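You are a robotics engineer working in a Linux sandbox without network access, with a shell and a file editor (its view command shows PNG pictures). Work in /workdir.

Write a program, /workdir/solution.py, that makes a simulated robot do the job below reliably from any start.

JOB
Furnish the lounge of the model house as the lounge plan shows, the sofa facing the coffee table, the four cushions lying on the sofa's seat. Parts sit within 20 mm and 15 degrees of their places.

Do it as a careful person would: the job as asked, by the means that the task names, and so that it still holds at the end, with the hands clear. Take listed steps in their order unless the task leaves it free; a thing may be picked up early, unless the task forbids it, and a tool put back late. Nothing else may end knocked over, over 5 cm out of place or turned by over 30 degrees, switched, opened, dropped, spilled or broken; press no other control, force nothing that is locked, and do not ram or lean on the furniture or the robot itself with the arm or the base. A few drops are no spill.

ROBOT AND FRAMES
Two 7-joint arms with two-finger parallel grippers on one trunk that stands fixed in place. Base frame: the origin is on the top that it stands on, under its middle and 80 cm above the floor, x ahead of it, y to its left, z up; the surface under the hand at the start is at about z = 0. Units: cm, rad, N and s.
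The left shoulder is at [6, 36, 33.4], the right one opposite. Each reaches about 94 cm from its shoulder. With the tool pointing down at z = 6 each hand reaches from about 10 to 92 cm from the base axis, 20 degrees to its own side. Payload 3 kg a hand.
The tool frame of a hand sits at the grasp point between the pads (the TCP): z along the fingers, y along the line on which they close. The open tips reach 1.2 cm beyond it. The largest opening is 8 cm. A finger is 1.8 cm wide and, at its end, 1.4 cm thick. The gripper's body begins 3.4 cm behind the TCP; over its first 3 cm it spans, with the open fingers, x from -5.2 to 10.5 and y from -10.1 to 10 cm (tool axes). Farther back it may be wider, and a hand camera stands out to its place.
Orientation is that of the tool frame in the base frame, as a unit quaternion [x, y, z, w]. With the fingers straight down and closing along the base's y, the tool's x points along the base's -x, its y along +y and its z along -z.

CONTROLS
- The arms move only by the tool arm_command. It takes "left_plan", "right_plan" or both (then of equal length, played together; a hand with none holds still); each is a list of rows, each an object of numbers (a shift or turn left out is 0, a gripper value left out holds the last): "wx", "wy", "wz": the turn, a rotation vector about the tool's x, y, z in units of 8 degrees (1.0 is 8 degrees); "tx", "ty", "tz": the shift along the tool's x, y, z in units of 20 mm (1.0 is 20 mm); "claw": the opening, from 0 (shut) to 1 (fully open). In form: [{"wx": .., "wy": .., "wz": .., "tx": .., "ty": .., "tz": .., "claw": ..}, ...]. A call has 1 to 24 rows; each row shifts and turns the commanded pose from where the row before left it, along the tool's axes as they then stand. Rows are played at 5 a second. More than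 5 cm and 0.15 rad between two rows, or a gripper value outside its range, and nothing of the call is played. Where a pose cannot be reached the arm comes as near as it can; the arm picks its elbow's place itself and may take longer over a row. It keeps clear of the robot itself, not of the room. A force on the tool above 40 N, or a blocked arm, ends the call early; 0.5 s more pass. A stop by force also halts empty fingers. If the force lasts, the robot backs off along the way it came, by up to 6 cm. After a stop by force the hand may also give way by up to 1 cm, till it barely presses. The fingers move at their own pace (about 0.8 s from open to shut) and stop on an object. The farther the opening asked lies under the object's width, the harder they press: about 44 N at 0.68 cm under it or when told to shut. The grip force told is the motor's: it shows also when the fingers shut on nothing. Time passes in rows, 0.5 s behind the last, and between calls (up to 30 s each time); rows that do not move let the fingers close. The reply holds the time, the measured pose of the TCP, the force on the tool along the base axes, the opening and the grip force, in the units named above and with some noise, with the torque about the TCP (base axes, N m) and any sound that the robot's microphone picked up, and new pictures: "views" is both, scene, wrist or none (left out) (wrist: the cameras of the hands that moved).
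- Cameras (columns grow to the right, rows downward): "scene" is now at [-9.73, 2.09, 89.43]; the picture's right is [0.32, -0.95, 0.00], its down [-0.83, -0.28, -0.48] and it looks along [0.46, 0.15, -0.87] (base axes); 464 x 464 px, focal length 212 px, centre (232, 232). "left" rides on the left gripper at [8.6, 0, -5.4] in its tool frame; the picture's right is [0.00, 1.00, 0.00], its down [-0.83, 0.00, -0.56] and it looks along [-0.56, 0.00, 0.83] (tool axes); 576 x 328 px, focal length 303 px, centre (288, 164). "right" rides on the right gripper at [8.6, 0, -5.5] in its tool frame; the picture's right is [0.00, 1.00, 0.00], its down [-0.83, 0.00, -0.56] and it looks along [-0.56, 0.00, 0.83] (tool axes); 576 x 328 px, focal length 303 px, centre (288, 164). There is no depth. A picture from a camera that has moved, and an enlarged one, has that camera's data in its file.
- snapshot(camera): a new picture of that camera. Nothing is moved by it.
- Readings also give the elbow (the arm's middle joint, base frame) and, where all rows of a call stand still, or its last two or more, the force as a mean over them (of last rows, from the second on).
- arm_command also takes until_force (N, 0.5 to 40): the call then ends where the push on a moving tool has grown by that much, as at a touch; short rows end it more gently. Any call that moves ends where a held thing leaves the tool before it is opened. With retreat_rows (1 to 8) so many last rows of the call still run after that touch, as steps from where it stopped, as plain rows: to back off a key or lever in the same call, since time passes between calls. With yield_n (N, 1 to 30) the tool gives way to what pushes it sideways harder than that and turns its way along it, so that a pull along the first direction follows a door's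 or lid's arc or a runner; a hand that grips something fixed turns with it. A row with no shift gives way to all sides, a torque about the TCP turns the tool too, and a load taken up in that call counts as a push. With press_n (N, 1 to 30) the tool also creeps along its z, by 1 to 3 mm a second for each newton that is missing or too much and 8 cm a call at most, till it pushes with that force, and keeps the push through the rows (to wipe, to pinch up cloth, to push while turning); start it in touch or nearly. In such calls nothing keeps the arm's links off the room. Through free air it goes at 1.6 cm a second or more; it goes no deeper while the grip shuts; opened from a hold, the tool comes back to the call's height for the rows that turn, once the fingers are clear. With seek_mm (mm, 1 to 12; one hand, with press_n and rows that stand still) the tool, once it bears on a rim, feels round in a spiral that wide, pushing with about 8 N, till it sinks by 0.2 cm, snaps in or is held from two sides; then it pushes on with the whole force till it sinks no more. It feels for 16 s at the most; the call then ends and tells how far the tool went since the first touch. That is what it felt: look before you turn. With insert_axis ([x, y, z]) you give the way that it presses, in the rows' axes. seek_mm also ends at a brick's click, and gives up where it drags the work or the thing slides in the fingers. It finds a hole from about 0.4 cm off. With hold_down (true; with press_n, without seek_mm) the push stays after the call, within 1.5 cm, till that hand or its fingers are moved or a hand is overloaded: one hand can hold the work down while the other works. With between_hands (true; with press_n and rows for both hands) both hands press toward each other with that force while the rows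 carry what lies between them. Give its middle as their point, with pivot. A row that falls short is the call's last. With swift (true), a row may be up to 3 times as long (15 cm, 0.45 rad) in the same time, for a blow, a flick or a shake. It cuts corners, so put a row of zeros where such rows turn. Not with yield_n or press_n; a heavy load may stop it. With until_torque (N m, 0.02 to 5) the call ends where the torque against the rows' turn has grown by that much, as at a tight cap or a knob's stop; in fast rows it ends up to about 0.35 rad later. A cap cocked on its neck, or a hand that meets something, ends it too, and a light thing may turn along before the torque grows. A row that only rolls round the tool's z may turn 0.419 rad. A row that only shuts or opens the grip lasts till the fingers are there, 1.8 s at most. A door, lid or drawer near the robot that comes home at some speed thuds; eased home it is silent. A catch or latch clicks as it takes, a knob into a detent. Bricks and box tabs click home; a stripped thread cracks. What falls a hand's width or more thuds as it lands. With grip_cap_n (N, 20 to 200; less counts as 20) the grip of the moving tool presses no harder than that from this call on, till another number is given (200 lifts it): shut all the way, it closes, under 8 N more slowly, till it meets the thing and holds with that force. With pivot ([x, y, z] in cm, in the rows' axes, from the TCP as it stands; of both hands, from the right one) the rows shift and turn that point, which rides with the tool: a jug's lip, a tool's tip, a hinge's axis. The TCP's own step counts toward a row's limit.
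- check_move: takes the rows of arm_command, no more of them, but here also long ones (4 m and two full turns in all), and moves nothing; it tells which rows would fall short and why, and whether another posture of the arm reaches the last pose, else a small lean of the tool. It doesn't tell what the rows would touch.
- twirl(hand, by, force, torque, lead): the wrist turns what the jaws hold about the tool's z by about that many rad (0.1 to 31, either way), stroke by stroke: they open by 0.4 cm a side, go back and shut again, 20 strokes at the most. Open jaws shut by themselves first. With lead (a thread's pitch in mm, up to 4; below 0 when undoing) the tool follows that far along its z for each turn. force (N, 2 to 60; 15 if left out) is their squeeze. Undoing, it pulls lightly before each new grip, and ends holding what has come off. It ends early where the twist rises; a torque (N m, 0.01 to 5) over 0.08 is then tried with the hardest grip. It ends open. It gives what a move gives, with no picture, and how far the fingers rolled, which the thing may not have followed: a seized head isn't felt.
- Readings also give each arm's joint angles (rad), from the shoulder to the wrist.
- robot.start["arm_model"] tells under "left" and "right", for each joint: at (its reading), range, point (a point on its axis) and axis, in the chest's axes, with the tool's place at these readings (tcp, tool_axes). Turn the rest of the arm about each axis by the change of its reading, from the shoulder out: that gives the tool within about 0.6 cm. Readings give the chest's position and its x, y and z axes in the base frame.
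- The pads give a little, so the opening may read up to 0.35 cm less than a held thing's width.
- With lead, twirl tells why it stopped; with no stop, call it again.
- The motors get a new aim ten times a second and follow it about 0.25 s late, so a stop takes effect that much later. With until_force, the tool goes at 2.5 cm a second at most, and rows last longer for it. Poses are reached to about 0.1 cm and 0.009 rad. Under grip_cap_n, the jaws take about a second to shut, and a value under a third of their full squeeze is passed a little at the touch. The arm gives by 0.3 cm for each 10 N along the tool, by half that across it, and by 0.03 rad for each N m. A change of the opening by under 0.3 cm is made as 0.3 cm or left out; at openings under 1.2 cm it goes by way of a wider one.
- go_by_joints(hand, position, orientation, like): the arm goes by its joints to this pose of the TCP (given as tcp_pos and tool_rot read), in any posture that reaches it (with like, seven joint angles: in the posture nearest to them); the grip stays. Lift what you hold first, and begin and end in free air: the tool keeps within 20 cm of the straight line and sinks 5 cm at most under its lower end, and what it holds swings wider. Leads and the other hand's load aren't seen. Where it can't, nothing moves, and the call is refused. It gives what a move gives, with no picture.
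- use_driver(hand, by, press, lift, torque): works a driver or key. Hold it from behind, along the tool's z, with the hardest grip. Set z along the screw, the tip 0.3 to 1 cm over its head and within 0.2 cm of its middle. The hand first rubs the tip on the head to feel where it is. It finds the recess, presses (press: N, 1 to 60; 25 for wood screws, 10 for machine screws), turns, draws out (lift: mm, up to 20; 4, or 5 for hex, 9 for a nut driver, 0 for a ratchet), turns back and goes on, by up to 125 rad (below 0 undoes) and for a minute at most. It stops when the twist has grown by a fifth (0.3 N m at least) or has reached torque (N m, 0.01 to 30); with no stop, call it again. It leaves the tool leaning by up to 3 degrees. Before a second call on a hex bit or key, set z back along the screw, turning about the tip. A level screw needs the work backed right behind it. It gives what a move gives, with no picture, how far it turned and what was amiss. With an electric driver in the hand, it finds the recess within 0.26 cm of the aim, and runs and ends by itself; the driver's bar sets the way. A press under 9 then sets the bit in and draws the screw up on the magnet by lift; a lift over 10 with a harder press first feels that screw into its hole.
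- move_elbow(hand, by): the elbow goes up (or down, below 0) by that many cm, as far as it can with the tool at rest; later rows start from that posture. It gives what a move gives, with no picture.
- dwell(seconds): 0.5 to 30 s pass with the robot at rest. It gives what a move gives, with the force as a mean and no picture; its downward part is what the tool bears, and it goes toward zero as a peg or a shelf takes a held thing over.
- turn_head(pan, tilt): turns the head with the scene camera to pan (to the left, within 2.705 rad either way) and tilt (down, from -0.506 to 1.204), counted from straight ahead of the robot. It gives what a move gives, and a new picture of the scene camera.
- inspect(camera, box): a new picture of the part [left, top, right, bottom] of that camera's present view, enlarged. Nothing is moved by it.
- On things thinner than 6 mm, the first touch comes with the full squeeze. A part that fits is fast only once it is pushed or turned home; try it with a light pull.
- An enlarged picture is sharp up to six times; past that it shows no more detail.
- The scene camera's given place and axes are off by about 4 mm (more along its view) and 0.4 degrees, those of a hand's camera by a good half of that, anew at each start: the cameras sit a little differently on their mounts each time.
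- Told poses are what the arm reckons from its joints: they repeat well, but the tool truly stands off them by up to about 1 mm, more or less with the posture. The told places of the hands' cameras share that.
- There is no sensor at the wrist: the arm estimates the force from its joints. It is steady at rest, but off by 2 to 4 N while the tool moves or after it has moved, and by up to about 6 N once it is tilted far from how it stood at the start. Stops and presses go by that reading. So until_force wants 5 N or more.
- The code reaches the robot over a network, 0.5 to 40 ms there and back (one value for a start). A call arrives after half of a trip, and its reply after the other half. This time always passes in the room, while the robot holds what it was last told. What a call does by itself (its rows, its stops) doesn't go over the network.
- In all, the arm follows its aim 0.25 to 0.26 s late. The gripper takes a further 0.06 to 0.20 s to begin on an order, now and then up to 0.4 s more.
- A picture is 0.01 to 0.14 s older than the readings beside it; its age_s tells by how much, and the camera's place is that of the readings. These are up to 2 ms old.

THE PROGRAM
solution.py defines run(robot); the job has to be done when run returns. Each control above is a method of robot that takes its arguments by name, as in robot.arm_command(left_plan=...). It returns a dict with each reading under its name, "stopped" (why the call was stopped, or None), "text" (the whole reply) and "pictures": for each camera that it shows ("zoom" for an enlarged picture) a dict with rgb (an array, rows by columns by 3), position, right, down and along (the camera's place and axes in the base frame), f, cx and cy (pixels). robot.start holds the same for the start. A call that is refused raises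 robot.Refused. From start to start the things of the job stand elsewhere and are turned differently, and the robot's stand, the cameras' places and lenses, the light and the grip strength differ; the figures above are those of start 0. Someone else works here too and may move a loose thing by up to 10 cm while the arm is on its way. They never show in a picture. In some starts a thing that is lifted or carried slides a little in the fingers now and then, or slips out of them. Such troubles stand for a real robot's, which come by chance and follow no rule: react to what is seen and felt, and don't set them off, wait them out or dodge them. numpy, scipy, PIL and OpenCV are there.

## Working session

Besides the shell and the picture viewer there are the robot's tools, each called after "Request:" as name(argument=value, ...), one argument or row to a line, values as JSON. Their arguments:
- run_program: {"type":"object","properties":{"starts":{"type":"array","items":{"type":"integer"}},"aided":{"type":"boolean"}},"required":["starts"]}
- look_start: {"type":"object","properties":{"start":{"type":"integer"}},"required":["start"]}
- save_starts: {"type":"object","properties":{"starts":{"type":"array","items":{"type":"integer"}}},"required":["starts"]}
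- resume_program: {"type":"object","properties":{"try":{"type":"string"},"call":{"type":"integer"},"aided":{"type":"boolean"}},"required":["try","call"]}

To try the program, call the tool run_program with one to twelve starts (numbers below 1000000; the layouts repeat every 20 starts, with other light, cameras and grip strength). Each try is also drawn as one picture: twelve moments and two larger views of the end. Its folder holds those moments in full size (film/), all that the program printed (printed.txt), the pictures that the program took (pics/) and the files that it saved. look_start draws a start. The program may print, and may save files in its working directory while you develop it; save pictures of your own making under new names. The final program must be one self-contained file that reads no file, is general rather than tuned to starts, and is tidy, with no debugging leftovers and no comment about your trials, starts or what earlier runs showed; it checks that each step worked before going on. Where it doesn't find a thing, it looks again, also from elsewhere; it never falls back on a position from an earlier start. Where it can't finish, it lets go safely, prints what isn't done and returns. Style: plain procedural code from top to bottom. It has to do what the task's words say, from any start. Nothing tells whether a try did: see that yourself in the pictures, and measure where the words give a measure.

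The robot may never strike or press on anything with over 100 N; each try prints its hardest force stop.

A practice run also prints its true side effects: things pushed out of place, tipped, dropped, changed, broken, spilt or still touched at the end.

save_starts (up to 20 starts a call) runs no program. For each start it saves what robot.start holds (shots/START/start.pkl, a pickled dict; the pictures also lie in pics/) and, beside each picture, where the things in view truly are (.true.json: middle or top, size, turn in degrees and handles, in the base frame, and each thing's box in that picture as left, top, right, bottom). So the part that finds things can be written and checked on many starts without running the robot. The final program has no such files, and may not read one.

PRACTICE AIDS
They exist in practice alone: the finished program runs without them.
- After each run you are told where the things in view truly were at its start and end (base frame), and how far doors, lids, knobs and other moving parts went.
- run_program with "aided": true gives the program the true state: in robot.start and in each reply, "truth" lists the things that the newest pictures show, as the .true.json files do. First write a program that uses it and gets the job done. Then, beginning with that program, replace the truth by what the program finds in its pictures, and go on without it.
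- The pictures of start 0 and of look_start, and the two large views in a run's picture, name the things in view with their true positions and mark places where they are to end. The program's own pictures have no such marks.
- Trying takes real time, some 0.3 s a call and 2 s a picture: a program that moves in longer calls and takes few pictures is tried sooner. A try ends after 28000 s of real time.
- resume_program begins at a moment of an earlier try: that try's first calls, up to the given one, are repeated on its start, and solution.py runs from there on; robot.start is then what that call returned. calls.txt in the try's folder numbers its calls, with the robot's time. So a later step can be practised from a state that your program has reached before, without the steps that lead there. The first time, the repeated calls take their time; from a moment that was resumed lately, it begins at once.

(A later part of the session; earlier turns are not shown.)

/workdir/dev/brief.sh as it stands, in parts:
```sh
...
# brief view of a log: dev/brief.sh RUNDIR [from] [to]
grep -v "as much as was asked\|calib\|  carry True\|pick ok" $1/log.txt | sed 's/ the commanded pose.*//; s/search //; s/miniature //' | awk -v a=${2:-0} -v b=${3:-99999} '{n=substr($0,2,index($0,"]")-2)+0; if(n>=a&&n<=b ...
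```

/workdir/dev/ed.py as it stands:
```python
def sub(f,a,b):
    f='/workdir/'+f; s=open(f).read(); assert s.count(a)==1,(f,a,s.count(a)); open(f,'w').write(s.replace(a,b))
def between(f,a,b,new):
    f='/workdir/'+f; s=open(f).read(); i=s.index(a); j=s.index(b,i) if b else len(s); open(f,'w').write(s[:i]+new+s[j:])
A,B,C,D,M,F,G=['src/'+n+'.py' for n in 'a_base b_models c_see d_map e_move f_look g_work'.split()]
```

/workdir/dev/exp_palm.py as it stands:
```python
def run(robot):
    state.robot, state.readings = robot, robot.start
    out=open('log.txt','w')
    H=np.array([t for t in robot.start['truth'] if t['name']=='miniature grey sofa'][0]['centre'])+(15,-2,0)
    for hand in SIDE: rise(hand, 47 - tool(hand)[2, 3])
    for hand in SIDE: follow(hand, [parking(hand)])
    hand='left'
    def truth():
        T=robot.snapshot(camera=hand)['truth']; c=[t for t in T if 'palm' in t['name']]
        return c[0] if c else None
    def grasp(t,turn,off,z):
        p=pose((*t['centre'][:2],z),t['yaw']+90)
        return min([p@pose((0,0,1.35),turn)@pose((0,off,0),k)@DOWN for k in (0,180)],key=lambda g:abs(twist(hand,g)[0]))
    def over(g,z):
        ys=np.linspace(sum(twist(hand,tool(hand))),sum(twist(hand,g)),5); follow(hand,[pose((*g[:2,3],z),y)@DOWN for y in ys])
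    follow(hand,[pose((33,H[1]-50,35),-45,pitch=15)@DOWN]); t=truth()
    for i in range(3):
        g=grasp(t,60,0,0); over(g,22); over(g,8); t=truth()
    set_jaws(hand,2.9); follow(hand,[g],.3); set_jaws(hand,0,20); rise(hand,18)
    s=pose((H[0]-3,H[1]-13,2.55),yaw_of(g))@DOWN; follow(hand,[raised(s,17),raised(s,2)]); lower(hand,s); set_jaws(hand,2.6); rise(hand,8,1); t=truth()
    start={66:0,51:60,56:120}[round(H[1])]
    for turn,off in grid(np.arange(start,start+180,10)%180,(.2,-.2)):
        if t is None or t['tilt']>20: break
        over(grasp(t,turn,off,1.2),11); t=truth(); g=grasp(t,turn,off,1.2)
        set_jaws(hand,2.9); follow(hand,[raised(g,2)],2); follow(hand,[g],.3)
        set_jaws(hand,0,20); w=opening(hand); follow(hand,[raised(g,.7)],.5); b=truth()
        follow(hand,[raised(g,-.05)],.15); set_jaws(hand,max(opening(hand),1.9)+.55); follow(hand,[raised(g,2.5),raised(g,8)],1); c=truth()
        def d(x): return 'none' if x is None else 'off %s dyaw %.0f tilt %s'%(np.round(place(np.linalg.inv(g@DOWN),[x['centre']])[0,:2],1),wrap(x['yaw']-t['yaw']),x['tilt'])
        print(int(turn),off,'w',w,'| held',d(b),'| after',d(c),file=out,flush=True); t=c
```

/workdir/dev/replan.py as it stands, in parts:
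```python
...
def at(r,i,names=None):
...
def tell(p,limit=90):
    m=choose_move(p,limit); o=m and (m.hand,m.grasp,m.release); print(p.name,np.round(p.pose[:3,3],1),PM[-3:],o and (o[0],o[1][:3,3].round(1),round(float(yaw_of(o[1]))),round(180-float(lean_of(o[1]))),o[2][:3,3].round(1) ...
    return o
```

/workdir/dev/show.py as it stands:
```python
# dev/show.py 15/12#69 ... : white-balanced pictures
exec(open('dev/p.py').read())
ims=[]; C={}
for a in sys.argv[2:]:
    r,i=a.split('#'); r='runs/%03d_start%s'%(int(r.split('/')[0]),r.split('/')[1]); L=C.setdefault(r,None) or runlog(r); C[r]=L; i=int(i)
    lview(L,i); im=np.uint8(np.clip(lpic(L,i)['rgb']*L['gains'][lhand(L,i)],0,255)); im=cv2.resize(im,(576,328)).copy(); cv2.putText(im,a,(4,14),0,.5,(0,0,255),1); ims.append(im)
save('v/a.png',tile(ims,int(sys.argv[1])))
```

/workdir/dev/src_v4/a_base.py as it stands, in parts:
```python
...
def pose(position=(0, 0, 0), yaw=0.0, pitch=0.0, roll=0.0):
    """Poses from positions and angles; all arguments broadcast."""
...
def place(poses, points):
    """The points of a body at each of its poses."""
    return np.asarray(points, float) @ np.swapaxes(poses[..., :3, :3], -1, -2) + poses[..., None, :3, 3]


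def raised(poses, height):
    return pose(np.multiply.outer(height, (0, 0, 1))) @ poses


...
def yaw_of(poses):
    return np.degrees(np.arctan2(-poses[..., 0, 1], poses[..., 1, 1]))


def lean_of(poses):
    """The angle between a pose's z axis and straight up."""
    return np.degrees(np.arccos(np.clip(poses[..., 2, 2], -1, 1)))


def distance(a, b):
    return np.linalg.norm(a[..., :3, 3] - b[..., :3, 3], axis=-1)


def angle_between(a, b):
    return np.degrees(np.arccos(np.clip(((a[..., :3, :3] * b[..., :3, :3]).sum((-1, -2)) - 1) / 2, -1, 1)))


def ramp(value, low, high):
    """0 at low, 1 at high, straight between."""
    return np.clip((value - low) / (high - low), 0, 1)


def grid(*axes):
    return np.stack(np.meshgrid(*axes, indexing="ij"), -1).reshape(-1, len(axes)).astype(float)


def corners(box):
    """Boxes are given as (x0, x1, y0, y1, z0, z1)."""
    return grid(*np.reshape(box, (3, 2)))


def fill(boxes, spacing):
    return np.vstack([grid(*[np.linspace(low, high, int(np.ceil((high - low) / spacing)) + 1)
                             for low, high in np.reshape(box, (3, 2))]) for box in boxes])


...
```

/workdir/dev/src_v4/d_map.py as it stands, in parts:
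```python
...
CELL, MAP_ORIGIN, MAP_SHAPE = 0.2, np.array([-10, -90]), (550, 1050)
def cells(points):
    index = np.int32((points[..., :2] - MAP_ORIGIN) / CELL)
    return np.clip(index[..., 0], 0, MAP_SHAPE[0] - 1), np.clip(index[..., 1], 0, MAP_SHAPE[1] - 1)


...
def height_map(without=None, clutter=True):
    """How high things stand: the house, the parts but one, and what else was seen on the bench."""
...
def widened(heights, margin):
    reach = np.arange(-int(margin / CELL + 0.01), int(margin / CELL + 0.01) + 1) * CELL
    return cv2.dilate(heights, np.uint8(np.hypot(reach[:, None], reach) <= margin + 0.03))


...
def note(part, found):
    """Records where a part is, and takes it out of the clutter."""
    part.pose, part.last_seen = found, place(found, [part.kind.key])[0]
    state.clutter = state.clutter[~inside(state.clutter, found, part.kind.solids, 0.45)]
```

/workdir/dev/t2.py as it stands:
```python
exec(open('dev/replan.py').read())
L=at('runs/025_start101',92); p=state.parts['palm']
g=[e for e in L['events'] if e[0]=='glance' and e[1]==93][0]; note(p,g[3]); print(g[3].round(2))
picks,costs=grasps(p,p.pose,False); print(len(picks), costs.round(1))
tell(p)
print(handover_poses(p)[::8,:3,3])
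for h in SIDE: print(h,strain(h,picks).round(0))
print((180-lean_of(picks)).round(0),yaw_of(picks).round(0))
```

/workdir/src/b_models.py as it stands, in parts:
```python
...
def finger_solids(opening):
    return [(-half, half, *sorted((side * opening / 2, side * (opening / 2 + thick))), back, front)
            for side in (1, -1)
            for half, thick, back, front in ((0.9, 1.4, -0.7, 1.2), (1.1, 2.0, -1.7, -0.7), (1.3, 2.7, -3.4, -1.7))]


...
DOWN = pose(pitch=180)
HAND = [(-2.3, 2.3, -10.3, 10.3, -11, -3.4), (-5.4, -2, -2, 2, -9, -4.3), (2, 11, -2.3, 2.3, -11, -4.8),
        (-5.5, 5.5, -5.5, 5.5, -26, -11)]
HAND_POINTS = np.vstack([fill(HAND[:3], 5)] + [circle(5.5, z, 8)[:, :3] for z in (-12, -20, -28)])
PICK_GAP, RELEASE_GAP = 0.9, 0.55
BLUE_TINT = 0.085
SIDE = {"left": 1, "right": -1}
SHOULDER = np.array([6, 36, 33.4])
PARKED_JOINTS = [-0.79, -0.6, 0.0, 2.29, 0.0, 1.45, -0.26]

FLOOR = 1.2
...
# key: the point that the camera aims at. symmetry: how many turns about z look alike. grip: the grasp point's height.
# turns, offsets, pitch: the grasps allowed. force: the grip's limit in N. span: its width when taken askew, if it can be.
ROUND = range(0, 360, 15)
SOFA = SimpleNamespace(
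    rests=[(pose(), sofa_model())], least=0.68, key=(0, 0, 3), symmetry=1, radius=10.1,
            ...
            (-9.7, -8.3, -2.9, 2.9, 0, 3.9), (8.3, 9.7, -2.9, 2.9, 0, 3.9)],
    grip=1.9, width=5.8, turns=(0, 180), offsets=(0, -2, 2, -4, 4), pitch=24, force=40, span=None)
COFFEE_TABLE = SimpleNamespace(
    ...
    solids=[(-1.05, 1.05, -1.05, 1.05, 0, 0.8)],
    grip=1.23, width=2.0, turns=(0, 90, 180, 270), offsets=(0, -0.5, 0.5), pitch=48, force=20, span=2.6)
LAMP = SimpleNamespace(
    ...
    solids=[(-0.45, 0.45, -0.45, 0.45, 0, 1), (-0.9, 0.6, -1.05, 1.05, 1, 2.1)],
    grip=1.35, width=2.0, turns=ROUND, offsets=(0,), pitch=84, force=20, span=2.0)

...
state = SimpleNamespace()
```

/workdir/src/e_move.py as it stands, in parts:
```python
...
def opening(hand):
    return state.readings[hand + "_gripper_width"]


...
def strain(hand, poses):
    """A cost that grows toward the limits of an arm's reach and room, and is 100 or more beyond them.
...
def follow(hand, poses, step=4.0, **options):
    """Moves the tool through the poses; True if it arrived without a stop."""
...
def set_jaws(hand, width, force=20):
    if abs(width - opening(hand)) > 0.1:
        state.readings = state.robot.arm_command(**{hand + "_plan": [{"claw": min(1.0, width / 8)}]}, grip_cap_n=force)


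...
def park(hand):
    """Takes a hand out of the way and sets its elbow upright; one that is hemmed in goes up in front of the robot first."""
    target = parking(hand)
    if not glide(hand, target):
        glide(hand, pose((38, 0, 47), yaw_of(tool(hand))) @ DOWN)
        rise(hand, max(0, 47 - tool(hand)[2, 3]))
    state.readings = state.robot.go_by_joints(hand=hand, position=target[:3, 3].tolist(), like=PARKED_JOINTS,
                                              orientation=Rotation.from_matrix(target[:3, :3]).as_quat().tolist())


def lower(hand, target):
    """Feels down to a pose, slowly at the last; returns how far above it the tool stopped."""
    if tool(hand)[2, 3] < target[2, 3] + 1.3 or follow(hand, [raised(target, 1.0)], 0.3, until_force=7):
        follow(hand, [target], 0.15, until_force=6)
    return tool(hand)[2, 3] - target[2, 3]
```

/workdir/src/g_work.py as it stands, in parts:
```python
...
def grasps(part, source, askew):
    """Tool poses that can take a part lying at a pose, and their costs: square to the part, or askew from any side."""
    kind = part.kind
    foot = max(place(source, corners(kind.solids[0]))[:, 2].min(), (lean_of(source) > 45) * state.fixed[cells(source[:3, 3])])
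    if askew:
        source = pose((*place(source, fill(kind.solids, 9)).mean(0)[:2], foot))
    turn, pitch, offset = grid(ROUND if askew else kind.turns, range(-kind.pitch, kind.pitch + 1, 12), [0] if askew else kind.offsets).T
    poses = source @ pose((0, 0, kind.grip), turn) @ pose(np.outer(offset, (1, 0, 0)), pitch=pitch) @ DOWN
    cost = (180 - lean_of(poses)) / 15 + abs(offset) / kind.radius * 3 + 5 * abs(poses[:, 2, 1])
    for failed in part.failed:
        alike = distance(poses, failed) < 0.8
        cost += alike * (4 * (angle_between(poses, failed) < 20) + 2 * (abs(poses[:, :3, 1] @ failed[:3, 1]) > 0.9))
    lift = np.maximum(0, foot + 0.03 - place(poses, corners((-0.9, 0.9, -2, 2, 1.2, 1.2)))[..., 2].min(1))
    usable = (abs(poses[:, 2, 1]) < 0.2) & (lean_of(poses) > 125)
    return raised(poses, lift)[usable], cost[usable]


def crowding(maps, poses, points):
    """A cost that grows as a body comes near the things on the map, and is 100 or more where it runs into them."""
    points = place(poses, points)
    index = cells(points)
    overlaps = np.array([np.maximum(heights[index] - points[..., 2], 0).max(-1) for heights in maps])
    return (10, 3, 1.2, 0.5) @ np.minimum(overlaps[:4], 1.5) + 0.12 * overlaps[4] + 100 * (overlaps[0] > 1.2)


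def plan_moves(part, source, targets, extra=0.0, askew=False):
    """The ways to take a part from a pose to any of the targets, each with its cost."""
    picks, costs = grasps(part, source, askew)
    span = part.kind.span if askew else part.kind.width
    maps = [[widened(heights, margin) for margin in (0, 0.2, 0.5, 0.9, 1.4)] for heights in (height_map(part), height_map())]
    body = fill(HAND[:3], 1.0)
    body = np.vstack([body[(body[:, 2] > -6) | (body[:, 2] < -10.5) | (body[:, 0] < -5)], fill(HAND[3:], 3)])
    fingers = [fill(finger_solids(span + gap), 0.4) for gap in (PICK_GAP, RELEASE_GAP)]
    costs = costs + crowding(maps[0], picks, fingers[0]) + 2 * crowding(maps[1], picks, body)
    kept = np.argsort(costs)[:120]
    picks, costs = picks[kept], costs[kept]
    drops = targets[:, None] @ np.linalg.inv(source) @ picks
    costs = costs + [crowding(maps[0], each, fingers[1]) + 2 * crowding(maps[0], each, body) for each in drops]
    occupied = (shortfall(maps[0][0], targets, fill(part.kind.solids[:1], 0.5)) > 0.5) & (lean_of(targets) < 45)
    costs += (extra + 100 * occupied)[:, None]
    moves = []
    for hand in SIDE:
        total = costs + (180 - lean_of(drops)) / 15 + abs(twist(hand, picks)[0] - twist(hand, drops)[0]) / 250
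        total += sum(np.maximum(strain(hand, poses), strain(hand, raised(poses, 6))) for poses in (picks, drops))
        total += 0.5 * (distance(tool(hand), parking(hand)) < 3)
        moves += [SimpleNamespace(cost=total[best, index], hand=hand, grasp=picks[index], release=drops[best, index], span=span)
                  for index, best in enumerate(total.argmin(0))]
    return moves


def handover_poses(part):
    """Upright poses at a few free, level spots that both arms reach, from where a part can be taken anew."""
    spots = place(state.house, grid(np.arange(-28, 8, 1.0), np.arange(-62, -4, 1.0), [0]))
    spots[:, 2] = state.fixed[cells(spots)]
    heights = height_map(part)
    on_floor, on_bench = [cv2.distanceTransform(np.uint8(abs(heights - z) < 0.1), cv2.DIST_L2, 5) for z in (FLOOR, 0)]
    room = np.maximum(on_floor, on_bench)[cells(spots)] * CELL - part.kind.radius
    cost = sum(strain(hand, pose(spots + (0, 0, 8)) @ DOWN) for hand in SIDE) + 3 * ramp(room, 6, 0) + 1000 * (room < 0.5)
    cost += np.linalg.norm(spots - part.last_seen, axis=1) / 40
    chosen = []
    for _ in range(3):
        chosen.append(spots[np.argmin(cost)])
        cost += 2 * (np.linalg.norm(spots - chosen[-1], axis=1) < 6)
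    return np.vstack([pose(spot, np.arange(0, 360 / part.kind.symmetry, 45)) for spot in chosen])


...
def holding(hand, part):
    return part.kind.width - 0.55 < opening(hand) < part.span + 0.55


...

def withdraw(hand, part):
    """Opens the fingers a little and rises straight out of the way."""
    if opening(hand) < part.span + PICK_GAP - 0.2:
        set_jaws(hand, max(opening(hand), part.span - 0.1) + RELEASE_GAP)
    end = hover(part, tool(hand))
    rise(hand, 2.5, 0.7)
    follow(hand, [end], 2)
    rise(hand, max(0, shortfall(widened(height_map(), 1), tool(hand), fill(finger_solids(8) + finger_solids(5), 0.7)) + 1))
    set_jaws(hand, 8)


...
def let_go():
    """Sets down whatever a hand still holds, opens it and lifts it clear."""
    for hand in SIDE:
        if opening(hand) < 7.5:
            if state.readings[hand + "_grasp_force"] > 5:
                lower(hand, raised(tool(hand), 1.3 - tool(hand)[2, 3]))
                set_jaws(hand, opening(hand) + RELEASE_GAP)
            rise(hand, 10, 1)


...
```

```bash
cd /workdir && cat >> dev/t2.py <<'E'
maps = [[widened(heights, margin) for margin in (0, 0.2, 0.5, 0.9, 1.4)] for heights in (height_map(p), height_map())]
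body = fill(HAND[:3], 1.0)
print(crowding(maps[0],picks,fill(finger_solids(2.9),.4)).round(1)); print(crowding(maps[1],picks,body).round(1))
P=place(picks[1],body); o=maps[1][0][cells(P)]-P[:,2]; print(P[np.argsort(-o)[:3]],np.sort(o)[-3:])
E
python3 dev/t2.py | tail -6
```

```text
[ 9.  3. 15. 27. 39. 51. 51. 39. 27. 15.  3.  9.] [-177. -177. -177. -177. -177. -177.    3.    3.    3.    3.    3.    3.]
[0. 0. 0. 0. 0. 0. 0. 0. 0. 0. 0. 0.]
[122.5 122.5 122.5 122.5 122.6 122.6 122.6 122.6 122.5 122.5 122.5 122.5]
[[29.28263895 -3.67430172  5.79857462]
 [29.10850527  0.24564198  5.79857462]
 [29.19557211 -1.71432987  5.79857462]] [3.30142576 3.30142576 3.30142576]
```

```bash
cd /workdir && cat > dev/t2.py <<'E'
exec(open('dev/replan.py').read())
L=at('runs/025_start101',86); p=state.parts['palm']
g=[e for e in L['events'] if e[0]=='glance' and e[1]==87][0]; note(p,g[3]); print(g[3][:3,3].round(2),yaw_of(g[3]))
tell(p); print(PM[:24])
st=handover_poses(p); st=st @ pose(p.kind.rests[-1][0][:3, 3] - p.pose[:3, 3]) @ p.pose
print(st[:,:3,3].round(1)[::8],yaw_of(st).round())
E
python3 dev/t2.py
```

```text
[39.33  0.58  1.56] 84.49357816173566
palm [39.3  0.6  1.6] [251.5, 26.7, 24.1] ('right', array([39.4,  1.5,  2.6]), -165, 0, array([41.5,  0.2,  2.6]), 60, 0)
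[251.5, 251.4, 252.4, 253.7, 252.2, 12.3, 18.8, 45.8, 251.5, 251.4, 46.6, 41.6, 19.2, 256.1, 257.7, 255.8, 252.1, 123.4, 12.3, 255.3, 253.3, 255.8, 252.1, 166.0]
[[40.9  0.9  1.6]
 [46.9  0.9  1.6]
 [31.8  6.9  1.6]] [  84.  129.  174. -141.  -96.  -51.   -6.   39.   84.  129.  174. -141.
  -96.  -51.   -6.   39.   84.  129.  174. -141.  -96.  -51.   -6.   39.]
```

```bash
cd /workdir && python3 - <<'E'
exec(open('dev/ed.py').read())
sub(B,"PARKED_JOINTS = [-0.79, -0.6, 0.0, 2.29, 0.0, 1.45, -0.26]","PARKED_JOINTS = [-0.4, -0.64, -0.28, 2.29, -0.17, 1.47, -0.09]")
sub(B,"PICK_GAP, RELEASE_GAP = 0.9, 0.55\n","""HAND_UNDERSIDE = fill([face for x0, x1, y0, y1, z0, z1 in HAND
                       for face in ((x0, x1, y0, y1, z1, z1), (x0, x0, y0, y1, z0, z1), (x1, x1, y0, y1, z0, z1))], 1.2)
PICK_GAP = 0.9
""")
s=open('/workdir/'+B).read()
s=s.replace("span=None)","span=None, gap=0.55)").replace("span=2.6)","span=2.6, gap=0.55)")
s=s.replace("grip=1.35, width=2.0, turns=ROUND, offsets=(0,), pitch=84, force=20, span=2.0)","grip=1.35, width=1.9, turns=(45, 60, 75, 225, 240, 255), offsets=(0,), pitch=84, force=20, span=2.0, gap=1.4)")
s=s.replace("""# turns, offsets, pitch: the grasps allowed. force: the grip's limit in N. span: its width when taken askew, if it can be.
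""","""# turns, offsets, pitch: the grasps allowed. force: the grip's limit in N. span: its width when taken askew, if it can be.
# gap: how far the fingers open to let go. The palm is taken across its narrow side, where its leaves don't tip it.
""")
open('/workdir/'+B,'w').write(s)
between(G,"    turn, pitch, offset = grid(ROUND if askew","def crowding",'''    turns = ROUND if askew or lean_of(source) > 45 else kind.turns
    turn, pitch, offset = grid(turns, range(-kind.pitch, kind.pitch + 1, 12), [0] if askew else kind.offsets).T
    poses = source @ pose((0, 0, kind.grip), turn) @ pose(np.outer(offset, (1, 0, 0)), pitch=pitch) @ DOWN
    poses = raised(poses, np.maximum(0, foot + 0.03 - place(poses, corners((-0.9, 0.9, -2, 2, 1.2, 1.2)))[..., 2].min(1)))
    cost = (180 - lean_of(poses)) / 15 + abs(offset) / kind.radius * 3 + 5 * abs(poses[:, 2, 1])
    for failed in part.failed:
        alike = distance(poses, failed) < 0.8
        cost += alike * (4 * (angle_between(poses, failed) < 20) + 2 * (abs(poses[:, :3, 1] @ failed[:3, 1]) > 0.9))
    usable = (abs(poses[:, 2, 1]) < 0.2) & (lean_of(poses) > 125)
    return poses[usable], cost[usable]


''')
sub(G,"""    body = fill(HAND[:3], 1.0)
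    body = np.vstack([body[(body[:, 2] > -6) | (body[:, 2] < -10.5) | (body[:, 0] < -5)], fill(HAND[3:], 3)])
    fingers = [fill(finger_solids(span + gap), 0.4) for gap in (PICK_GAP, RELEASE_GAP)]
    costs = costs + crowding(maps[0], picks, fingers[0]) + 2 * crowding(maps[1], picks, body)
""","""    fingers = [fill(finger_solids(span + gap), 0.4) for gap in (PICK_GAP, part.kind.gap)]
    costs = costs + crowding(maps[0], picks, fingers[0]) + 2 * crowding(maps[1], picks, HAND_UNDERSIDE)
""")
sub(G,"crowding(maps[0], each, body)","crowding(maps[0], each, HAND_UNDERSIDE)")
sub(G,"""    on_floor, on_bench = [cv2.distanceTransform(np.uint8(abs(heights - z) < 0.1), cv2.DIST_L2, 5) for z in (FLOOR, 0)]
    room = np.maximum(on_floor, on_bench)[cells(spots)] * CELL - part.kind.radius
    cost = sum(strain(hand, pose(spots + (0, 0, 8)) @ DOWN) for hand in SIDE) + 3 * ramp(room, 6, 0) + 1000 * (room < 0.5)
    cost += np.linalg.norm(spots - part.last_seen, axis=1) / 40
""","""    on_floor, on_bench, in_the_open = [cv2.distanceTransform(np.uint8(free), cv2.DIST_L2, 5)[cells(spots)] * CELL
                                       for free in (abs(heights - FLOOR) < 0.1, heights < 0.1, heights < 6.5)]
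    room = np.maximum(on_floor, on_bench) - part.kind.radius
    cost = sum(strain(hand, pose(spots + (0, 0, 8)) @ DOWN) for hand in SIDE) + 3 * ramp(room, 6, 0) + 1000 * (room < 0.5)
    cost += 2 * ramp(in_the_open, 13, 7) + np.linalg.norm(spots - part.last_seen, axis=1) / 40
""")
sub(G,'''def withdraw(hand, part):
    """Opens the fingers a little and rises straight out of the way."""
    if opening(hand) < part.span + PICK_GAP - 0.2:
        set_jaws(hand, max(opening(hand), part.span - 0.1) + RELEASE_GAP)
''','''def withdraw(hand, part):
    """Opens the fingers a little and rises straight out of the way."""
    if opening(hand) < part.span + PICK_GAP - 0.2:
        set_jaws(hand, max(opening(hand), part.span - 0.1) + part.kind.gap)
''')
sub(G,"set_jaws(hand, opening(hand) + RELEASE_GAP)","set_jaws(hand, opening(hand) + PICK_GAP)")
sub(M,"""    state.readings = state.robot.go_by_joints(hand=hand, position=target[:3, 3].tolist(), like=PARKED_JOINTS,
                                              orientation=Rotation.from_matrix(target[:3, :3]).as_quat().tolist())
""","""    try:
        state.readings = state.robot.go_by_joints(hand=hand, position=target[:3, 3].tolist(), like=PARKED_JOINTS,
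                                                  orientation=Rotation.from_matrix(target[:3, :3]).as_quat().tolist())
    except state.robot.Refused:
        print(f"The {hand} arm can't be set upright from here, and stays as it is.")
""")
sub(M,"""follow(hand, [raised(target, 1.0)], 0.3, until_force=7):
        follow(hand, [target], 0.15, until_force=6)""","""follow(hand, [raised(target, 1.0)], 0.24, until_force=7):
        follow(hand, [target], 0.09, until_force=6)""")
E
grep -n RELEASE_GAP -r src; timeout 570 python3 dev/plantest.py 0 1 2 3 4 5 6 7 8 9 10 11 12 13 14 15 16 17 18 19 2>&1 | cut -c1-150
```

```text
 0 lamp:l2 sofa:r9/24 tabl:l1 c:l6 c:l3 c:l5 c:l7 cons:l4 palm:l1 t 14
 1 lamp:r2 sofa:r1 tabl:l1 (c 18) c:l8/12 c:l4 c:r9 cons:l5^9 palm>:r10! palm:r1 c>:r16/12 c:r8 t 18
 2 lamp:r2 sofa:r1 tabl:l1 c:l8 c:r8 c:l4 c:l9 cons:l4 palm:l1 t 12
 3 lamp:l2 sofa:l3 tabl:l2 c:l4 c>:r7 c:l3 c:l6/12 c:l8/12 cons:l6^9 palm:l4/12 t 14
 4 lamp:r3/12 sofa:r1 (tabl 18) c:l8 c:l8 c:l5 (c 18) cons:l5 palm:l2 tabl:l1 c:l13/12 t 16
 5 lamp:l4 sofa:r1 tabl:l2 c:l8 c:l8 c:l4 c:r10 cons:l5^9 palm:l4/12 t 15
 6 lamp:l2^9 sofa>:l9/12 sofa:l2 tabl:l1 c:l4 c:l7/12 c:l5 c:l7 cons:r8/12 palm:l1 t 16
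 7 lamp:l2^9 sofa:r9/24 tabl:l8 c>:r7 c:l4 c:l4 c:l5 c:l6 cons:l5 palm:l1 t 16
 8 lamp:r3/12 sofa:r1 tabl:l4 c:l8 c:l8 c:l5 (c 14) cons:l5^9 palm:l5 c:l9 t 15
 9 lamp>:r6 lamp:l2^9 sofa>:l21/24 sofa:l5 tabl:l3 c:l4 c:l7 c:l7/12 c:l10/24 cons:l6 palm:l3 t 20
10 lamp:l3 sofa:r9/24 tabl:l1 c:l8/12 c:l3 c:l4 c:l6/12 cons:l4 (palm 11) palm>:r11/5 palm>:l6/29 palm:l1 t 22
11 lamp:l3/12 sofa>:l12/12 sofa:l4 tabl:l3 c>:r8 c:l4 c>:r8 c:l4 c:l5 c:l8/12 cons:l7 palm:l4 t 19
12 lamp:r2 sofa:r1 tabl:l1 c:l9 c:l9 c:l4 (c 17) cons:l7^9 palm:l1 c:l13/12 t 15
13 lamp:l2/12 sofa:r1 tabl:l1 (c 15) c:l6/12 c:l7/12 c:r9 cons:l3 palm:l2 c:r10 t 15
14 lamp>:l4 lamp:r1 sofa:r1 tabl:l1 c:l8 c:l8 c:l9/12 c:l9 cons:l9/12 palm:l2 t 17
15 lamp:r3/12 sofa:r1 tabl:l2 c:l9 c:l9 c:l4 c:l10/12 cons:l9/12 palm:l1 t 14
16 lamp:r3/12 sofa:r1 tabl:l1 (c 16) c>:l9/12 c:l4/12 c:l4 (c 20) cons:l4 palm:l2 c:l12 c:l17 t 18
17 lamp:r5/12 sofa:r1 tabl:r1 c:l9 c:l8 c:l4 c:l10 cons:l4 palm:l1 t 13
18 lamp:l1 sofa:l1 tabl:l8 c:l7/12 c>:r7 c:l3 c:l3 c>:r7 c:l4 cons:l8 palm:l1 t 16
19 lamp:l1 sofa:l2 tabl:l4 c:l7 c:l7/12 c:l8/12 c>:r8 c:l4 cons:l6 palm:l2 t 15
```

```bash
cd /workdir && sed -i 's/set_jaws(hand,max(opening(hand),1.9)+.55)/set_jaws(hand,max(opening(hand),1.8)+1.4)/; s/start={66:0,51:60,56:120}/start={66:140,51:100,56:130}/; s/follow(hand,\[raised(g,-.05)\],.15)/lower(hand,raised(g,-.3))/' dev/exp_palm.py && cat src/*.py dev/exp_palm.py > solution.py
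```

```text
(no output)
```

Request:
run_program(
  starts=[58,66],
  aided=true,
)

```text
start 58: the program ran to its end; ended at 196 s after 146 calls; force stops 0; side effects: none; picture: runs/029_start58/film.png
truly, at the start (base frame, cm): miniature grey sofa middle [30.0, 68.0, 3.2], turned 0.0 degrees; miniature console table middle [35.8, 24.7, 1.9], turned -85.0 degrees; miniature potted palm middle [40.8, 14.8, 1.1], turned -165.0 degrees; miniature floor lamp middle [46.4, 9.5, 4.2], turned -177.0 degrees; miniature coffee table middle [33.3, 18.5, 1.1], turned -89.0 degrees; keep box lid middle [65.6, 5.0, 5.9], turned to -0.0 degrees (shut 0.0, open 105.0); resin armchair print middle [48.5, -6.1, 2.2], turned 0.0 degrees; floor veneer strip middle [52.0, 4.3, 0.1], turned 2.0 degrees; floor veneer strip middle [52.9, 8.2, 0.1], turned 3.0 degrees; wooden keep box middle [66.0, 5.0, 2.8], turned -90.0 degrees; miniature armchair middle [48.0, 15.5, 1.8], turned -10.0 degrees; soft dusting brush middle [37.5, 0.4, 0.5], turned -1.0 degrees; steel drip tray middle [48.5, -9.6, 0.6], turned -90.0 degrees; resin footstool print middle [48.5, -13.6, 1.5], turned 0.0 degrees; sanding block middle [66.0, -8.5, 1.5], turned 0.0 degrees; miniature box tree middle [59.7, 56.3, 12.8], turned -90.0 degrees
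truly, at the end (base frame, cm): miniature grey sofa middle [30.0, 68.0, 3.2], turned 0.0 degrees; miniature console table middle [35.8, 24.7, 1.9], turned -85.0 degrees; miniature potted palm middle [41.9, 54.3, 1.8], turned 136.0 degrees; miniature floor lamp middle [46.4, 9.5, 4.2], turned -177.0 degrees; miniature coffee table middle [33.3, 18.5, 1.1], turned -89.0 degrees; model house middle [45.0, 66.0, 20.6], turned -90.0 degrees; miniature armchair middle [47.5, 23.5, 1.8], turned 5.0 degrees; miniature dining table middle [42.8, 84.4, 3.4], turned -90.0 degrees; miniature armchair middle [48.0, 15.5, 1.8], turned -10.0 degrees; miniature rug middle [62.4, 21.2, 0.1], its own corners [[55.4, 26.6, 0.1], [55.4, 16.8, 0.1], [69.2, 16.0, 0.1], [69.3, 25.8, 0.1]], 100% lying open
truly, parts that move: keep box lid turns from 0 (shut) to 105 (open) degrees: -0 at the start, -0 to -0 on the way, -0 at the end; miniature lamp switch slides from 0 (shut) to 4 (open) mm: 0 at the start, 0 to 0 on the way, 0 at the end

start 66: the program ran to its end; ended at 252 s after 183 calls; force stops 0; side effects: none; picture: runs/029_start66/film.png
truly, at the start (base frame, cm): miniature grey sofa middle [30.0, 53.0, 3.2], turned 0.0 degrees; miniature cushion middle [50.0, -5.6, 0.4], turned -24.0 degrees; miniature console table middle [30.6, 9.8, 1.9], turned -81.0 degrees; miniature floor lamp middle [23.4, -3.3, 4.2], turned 88.0 degrees; miniature coffee table middle [39.6, 3.4, 1.1], turned -105.0 degrees; miniature box tree middle [59.7, 41.3, 12.8], turned -90.0 degrees; model house middle [45.0, 51.0, 20.6], turned -90.0 degrees; miniature log middle [58.9, 42.8, 4.7], turned -90.0 degrees; miniature log middle [59.0, 43.5, 4.4], turned -90.0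 degrees; miniature log middle [58.7, 42.0, 4.4], turned -90.0 degrees; miniature log middle [58.7, 43.4, 3.5], turned -90.0 degrees; miniature log middle [58.9, 44.0, 3.4], turned -90.0 degrees; miniature log middle [59.0, 41.5, 3.4], turned -90.0 degrees; miniature dining chair middle [45.9, 65.9, 3.5], turned -91.0 degrees; miniature dining chair middle [42.4, 66.0, 3.5], turned -90.0 degrees; miniature dining chair middle [39.0, 65.8, 3.5], turned -90.0 degrees
truly, at the end (base frame, cm): miniature cushion middle [20.9, 3.2, 0.5], turned -108.0 degrees; miniature console table middle [30.6, 9.8, 1.9], turned -81.0 degrees; miniature potted palm middle [39.9, 36.6, 1.9], turned -89.0 degrees; miniature floor lamp middle [23.4, -3.3, 4.2], turned 88.0 degrees; miniature coffee table middle [39.6, 3.4, 1.1], turned -105.0 degrees; model house middle [45.0, 51.0, 20.6], turned -90.0 degrees; miniature log middle [58.7, 43.4, 3.5], turned -90.0 degrees; miniature log middle [58.9, 44.0, 3.4], turned -90.0 degrees; miniature armchair middle [47.5, 8.5, 1.8], turned 5.0 degrees; miniature armchair middle [48.0, 0.5, 1.8], turned -10.0 degrees; miniature rug middle [62.4, 6.2, 0.1], its own corners [[55.4, 11.6, 0.1], [55.3, 1.8, 0.1], [69.2, 1.0, 0.1], [69.3, 10.8, 0.1]], 100% lying open; curing box door middle [51.0, -44.6, 15.2], turned to 0.0 degrees (shut 0.0, open 115.0)
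truly, parts that move: keep box lid turns from 0 (shut) to 105 (open) degrees: -0 at the start, -0 to -0 on the way, -0 at the end; curing box door turns from 0 (shut) to 115 (open) degrees: 0 at the start, 0 to 0 on the way, 0 at the end; miniature lamp switch slides from 0 (shut) to 4 (open) mm: 0 at the start, 0 to 0 on the way, 0 at the end
```

```bash
cd /workdir && for s in 58 66; do echo == $s; cat runs/029_start$s/log.txt | sed 's/off //g; s/dyaw/y/g; s/tilt/t/g; s/held//; s/after//; s/  */ /g'; done
```

```text
== 58
140 0.2 w 1.95 | [0. 0.] y 1 t 0 | [0. 0.] y 1 t 0
140 -0.2 w 1.95 | [0.1 0. ] y 1 t 1 | [0. 0.1] y 1 t 0
150 0.2 w 1.97 | [-0.1 -0. ] y -1 t 1 | [-0.1 -0. ] y 0 t 0
150 -0.2 w 1.95 | [0.1 0. ] y -1 t 1 | [ 0.1 -0.1] y -1 t 0
160 0.2 w 1.94 | [ 0.1 -0.1] y 0 t 1 | [0.1 0. ] y 1 t 0
160 -0.2 w 1.92 | [0.1 0. ] y -1 t 1 | [0.1 0. ] y 0 t 0
170 0.2 w 1.95 | [ 0.1 -0. ] y -2 t 0 | [-0.1 0. ] y -1 t 0
170 -0.2 w 1.95 | [-0.1 0. ] y 1 t 1 | [ 0. -0.] y 1 t 0
0 0.2 w 1.9 | [ 0.1 -0. ] y 0 t 3 | [-0.1 0.1] y -11 t 0
0 -0.2 w 1.63 | [-0.4 -0.3] y -20 t 20 | [-1. 0.2] y -50 t 79
== 66
100 0.2 w 1.73 | [-0. 0.1] y 4 t 1 | [-0.1 0. ] y 5 t 0
100 -0.2 w 1.52 | [-0. 0.2] y 22 t 15 | [-0.1 0.5] y 23 t 0
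110 0.2 w 1.82 | [0. 0.] y 3 t 1 | [ 0.1 -0.1] y 4 t 0
110 -0.2 w 1.8 | [0.1 0. ] y -1 t 4 | [ 0.2 -0.5] y 4 t 0
120 0.2 w 1.6 | [-0.1 -0.2] y 5 t 13 | [ 0. -0.5] y 5 t 0
120 -0.2 w 1.9 | [ 0.1 -0. ] y -1 t 1 | [ 0.1 -0. ] y -1 t 0
130 0.2 w 1.9 | [ 0. -0.] y 3 t 0 | [ 0.2 -0.6] y 16 t 0
130 -0.2 w 1.85 | [-0. -0.1] y 2 t 5 | [ 0. -0.2] y 2 t 0
140 0.2 w 1.95 | [ 0.1 -0. ] y 2 t 0 | [ 0.1 -0. ] y 2 t 0
140 -0.2 w 1.95 | [ 0.1 -0.1] y 0 t 1 | [ 0. -0.1] y 0 t 0
150 0.2 w 1.95 | [-0.1 -0.1] y 0 t 0 | [ 0. -0.] y -1 t 0
150 -0.2 w 1.98 | [-0. -0.1] y 0 t 2 | [ 0. -0.1] y 0 t 0
160 0.2 w 1.77 | [-0.1 0.2] y 0 t 15 | [ 0.3 -0.4] y 0 t 73
```

```bash
cd /workdir && python3 - <<'E'
exec(open('dev/ed.py').read())
s=open('/workdir/'+B).read()
s=s.replace(", gap=0.55)",")").replace(", gap=1.4)",")").replace("width=1.9, turns=(45","width=2.0, turns=(45").replace("PICK_GAP = 0.9\n","PICK_GAP, RELEASE_GAP = 0.9, 0.55\n")
s=s.replace("# gap: how far the fingers open to let go. The palm is taken","# The palm is taken")
open('/workdir/'+B,'w').write(s)
s=open('/workdir/'+G).read()
s=s.replace("part.kind.gap","RELEASE_GAP").replace("opening(hand) + PICK_GAP)","opening(hand) + RELEASE_GAP)").replace("part.kind.width - 0.55 < opening(hand)","part.kind.width - 0.65 < opening(hand)")
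open('/workdir/'+G,'w').write(s)
E
cat > dev/t2.py <<'E'
exec(open('dev/replan.py').read())
L=at('runs/025_start101',74); p=state.parts['palm']; print(yaw_of(p.pose))
tell(p)
picks,costs=grasps(p,p.pose,True)
maps = [[widened(heights, margin) for margin in (0, 0.2, 0.5, 0.9, 1.4)] for heights in (height_map(p), height_map())]
c=costs+crowding(maps[0],picks,fill(finger_solids(2.9),.4))+2*crowding(maps[1],picks,HAND_UNDERSIDE)
t=(yaw_of(picks)-yaw_of(p.pose))%180
for k in np.unique(t.round()): print(int(k),c[t.round()==k].min().round(1),end='; ')
E
python3 dev/t2.py; python3 dev/show.py 2 25/101#71 25/101#75
```

```text
95.0
palm [ 47.  -30.6   0.1] [11.9, 14.9, 10.4] ('right', array([ 47. , -30.7,   1.4]), 105, 0, array([ 38.9, -18.2,   1.4]), 100, 0)
10 0.3; 25 2.2; 40 4.1; 55 12.1; 70 13.6; 85 12.8; 100 8.8; 115 3.6; 130 2.5; 145 1.8; 160 1.5; 175 1.1; 
```

View /workdir/v/a.png

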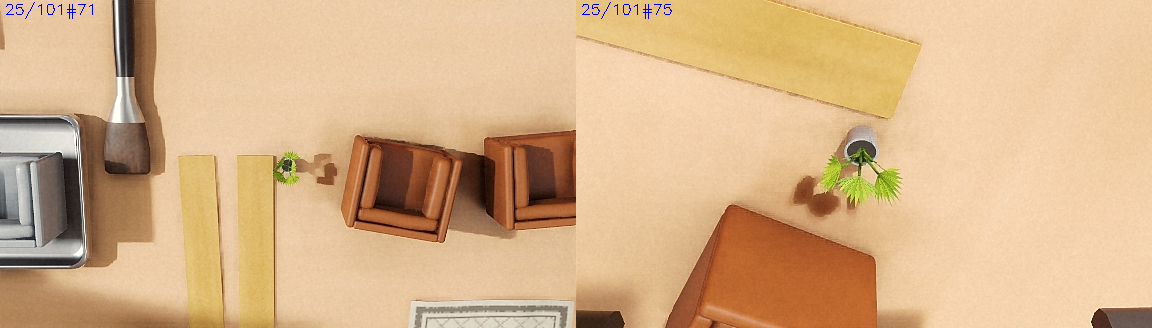

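```bash
cd /workdir && sed -i 's/turns=(45, 60, 75, 225, 240, 255)/turns=(38, 50, 62, 74, 218, 230, 242, 254)/' src/b_models.py && python3 dev/t2.py | head -2; timeout 500 python3 dev/plantest.py 1 3 5 8 11 14 2>&1 | cut -c1-150; dev/build.sh debug
```

```text
95.0
palm [ 47.  -30.6   0.1] [7.7, 11.1, 10.4] ('right', array([ 47. , -30.6,   1.5]), 133, 24, array([47.2,  9.6,  6.4]), 38, 24)
 1 lamp:r2 sofa:r1 tabl:l1 (c 18) c:l8/12 c:l4 c:r9 cons:l5^9 palm:r10/36 c>:r16/12 c:r8 t 17
 3 lamp:l2 sofa:l3 tabl:l2 c:l4 c>:r7 c:l3 c:l6/12 c:l8/12 cons:l6^9 palm:l4/12 t 15
 5 lamp:l4 sofa:r1 tabl:l2 c:l8 c:l8 c:l4 c:r10 cons:l5^9 palm:l4/12 t 12
 8 lamp:r3/12 sofa:r1 tabl:l4 c:l8 c:l8 c:l5 (c 14) cons:l5^9 palm:l5 c:l9 t 14
11 lamp:l3/12 sofa>:l12/12 sofa:l4 tabl:l3 c>:r8 c:l4 c>:r8 c:l4 c:l5 c:l8/12 cons:l7 palm:l4 t 17
14 lamp>:l4 lamp:r1 sofa:r1 tabl:l1 c:l8 c:l8 c:l9/12 c:l9 cons:l9/12 palm:l2 t 16
1169 solution.py
```

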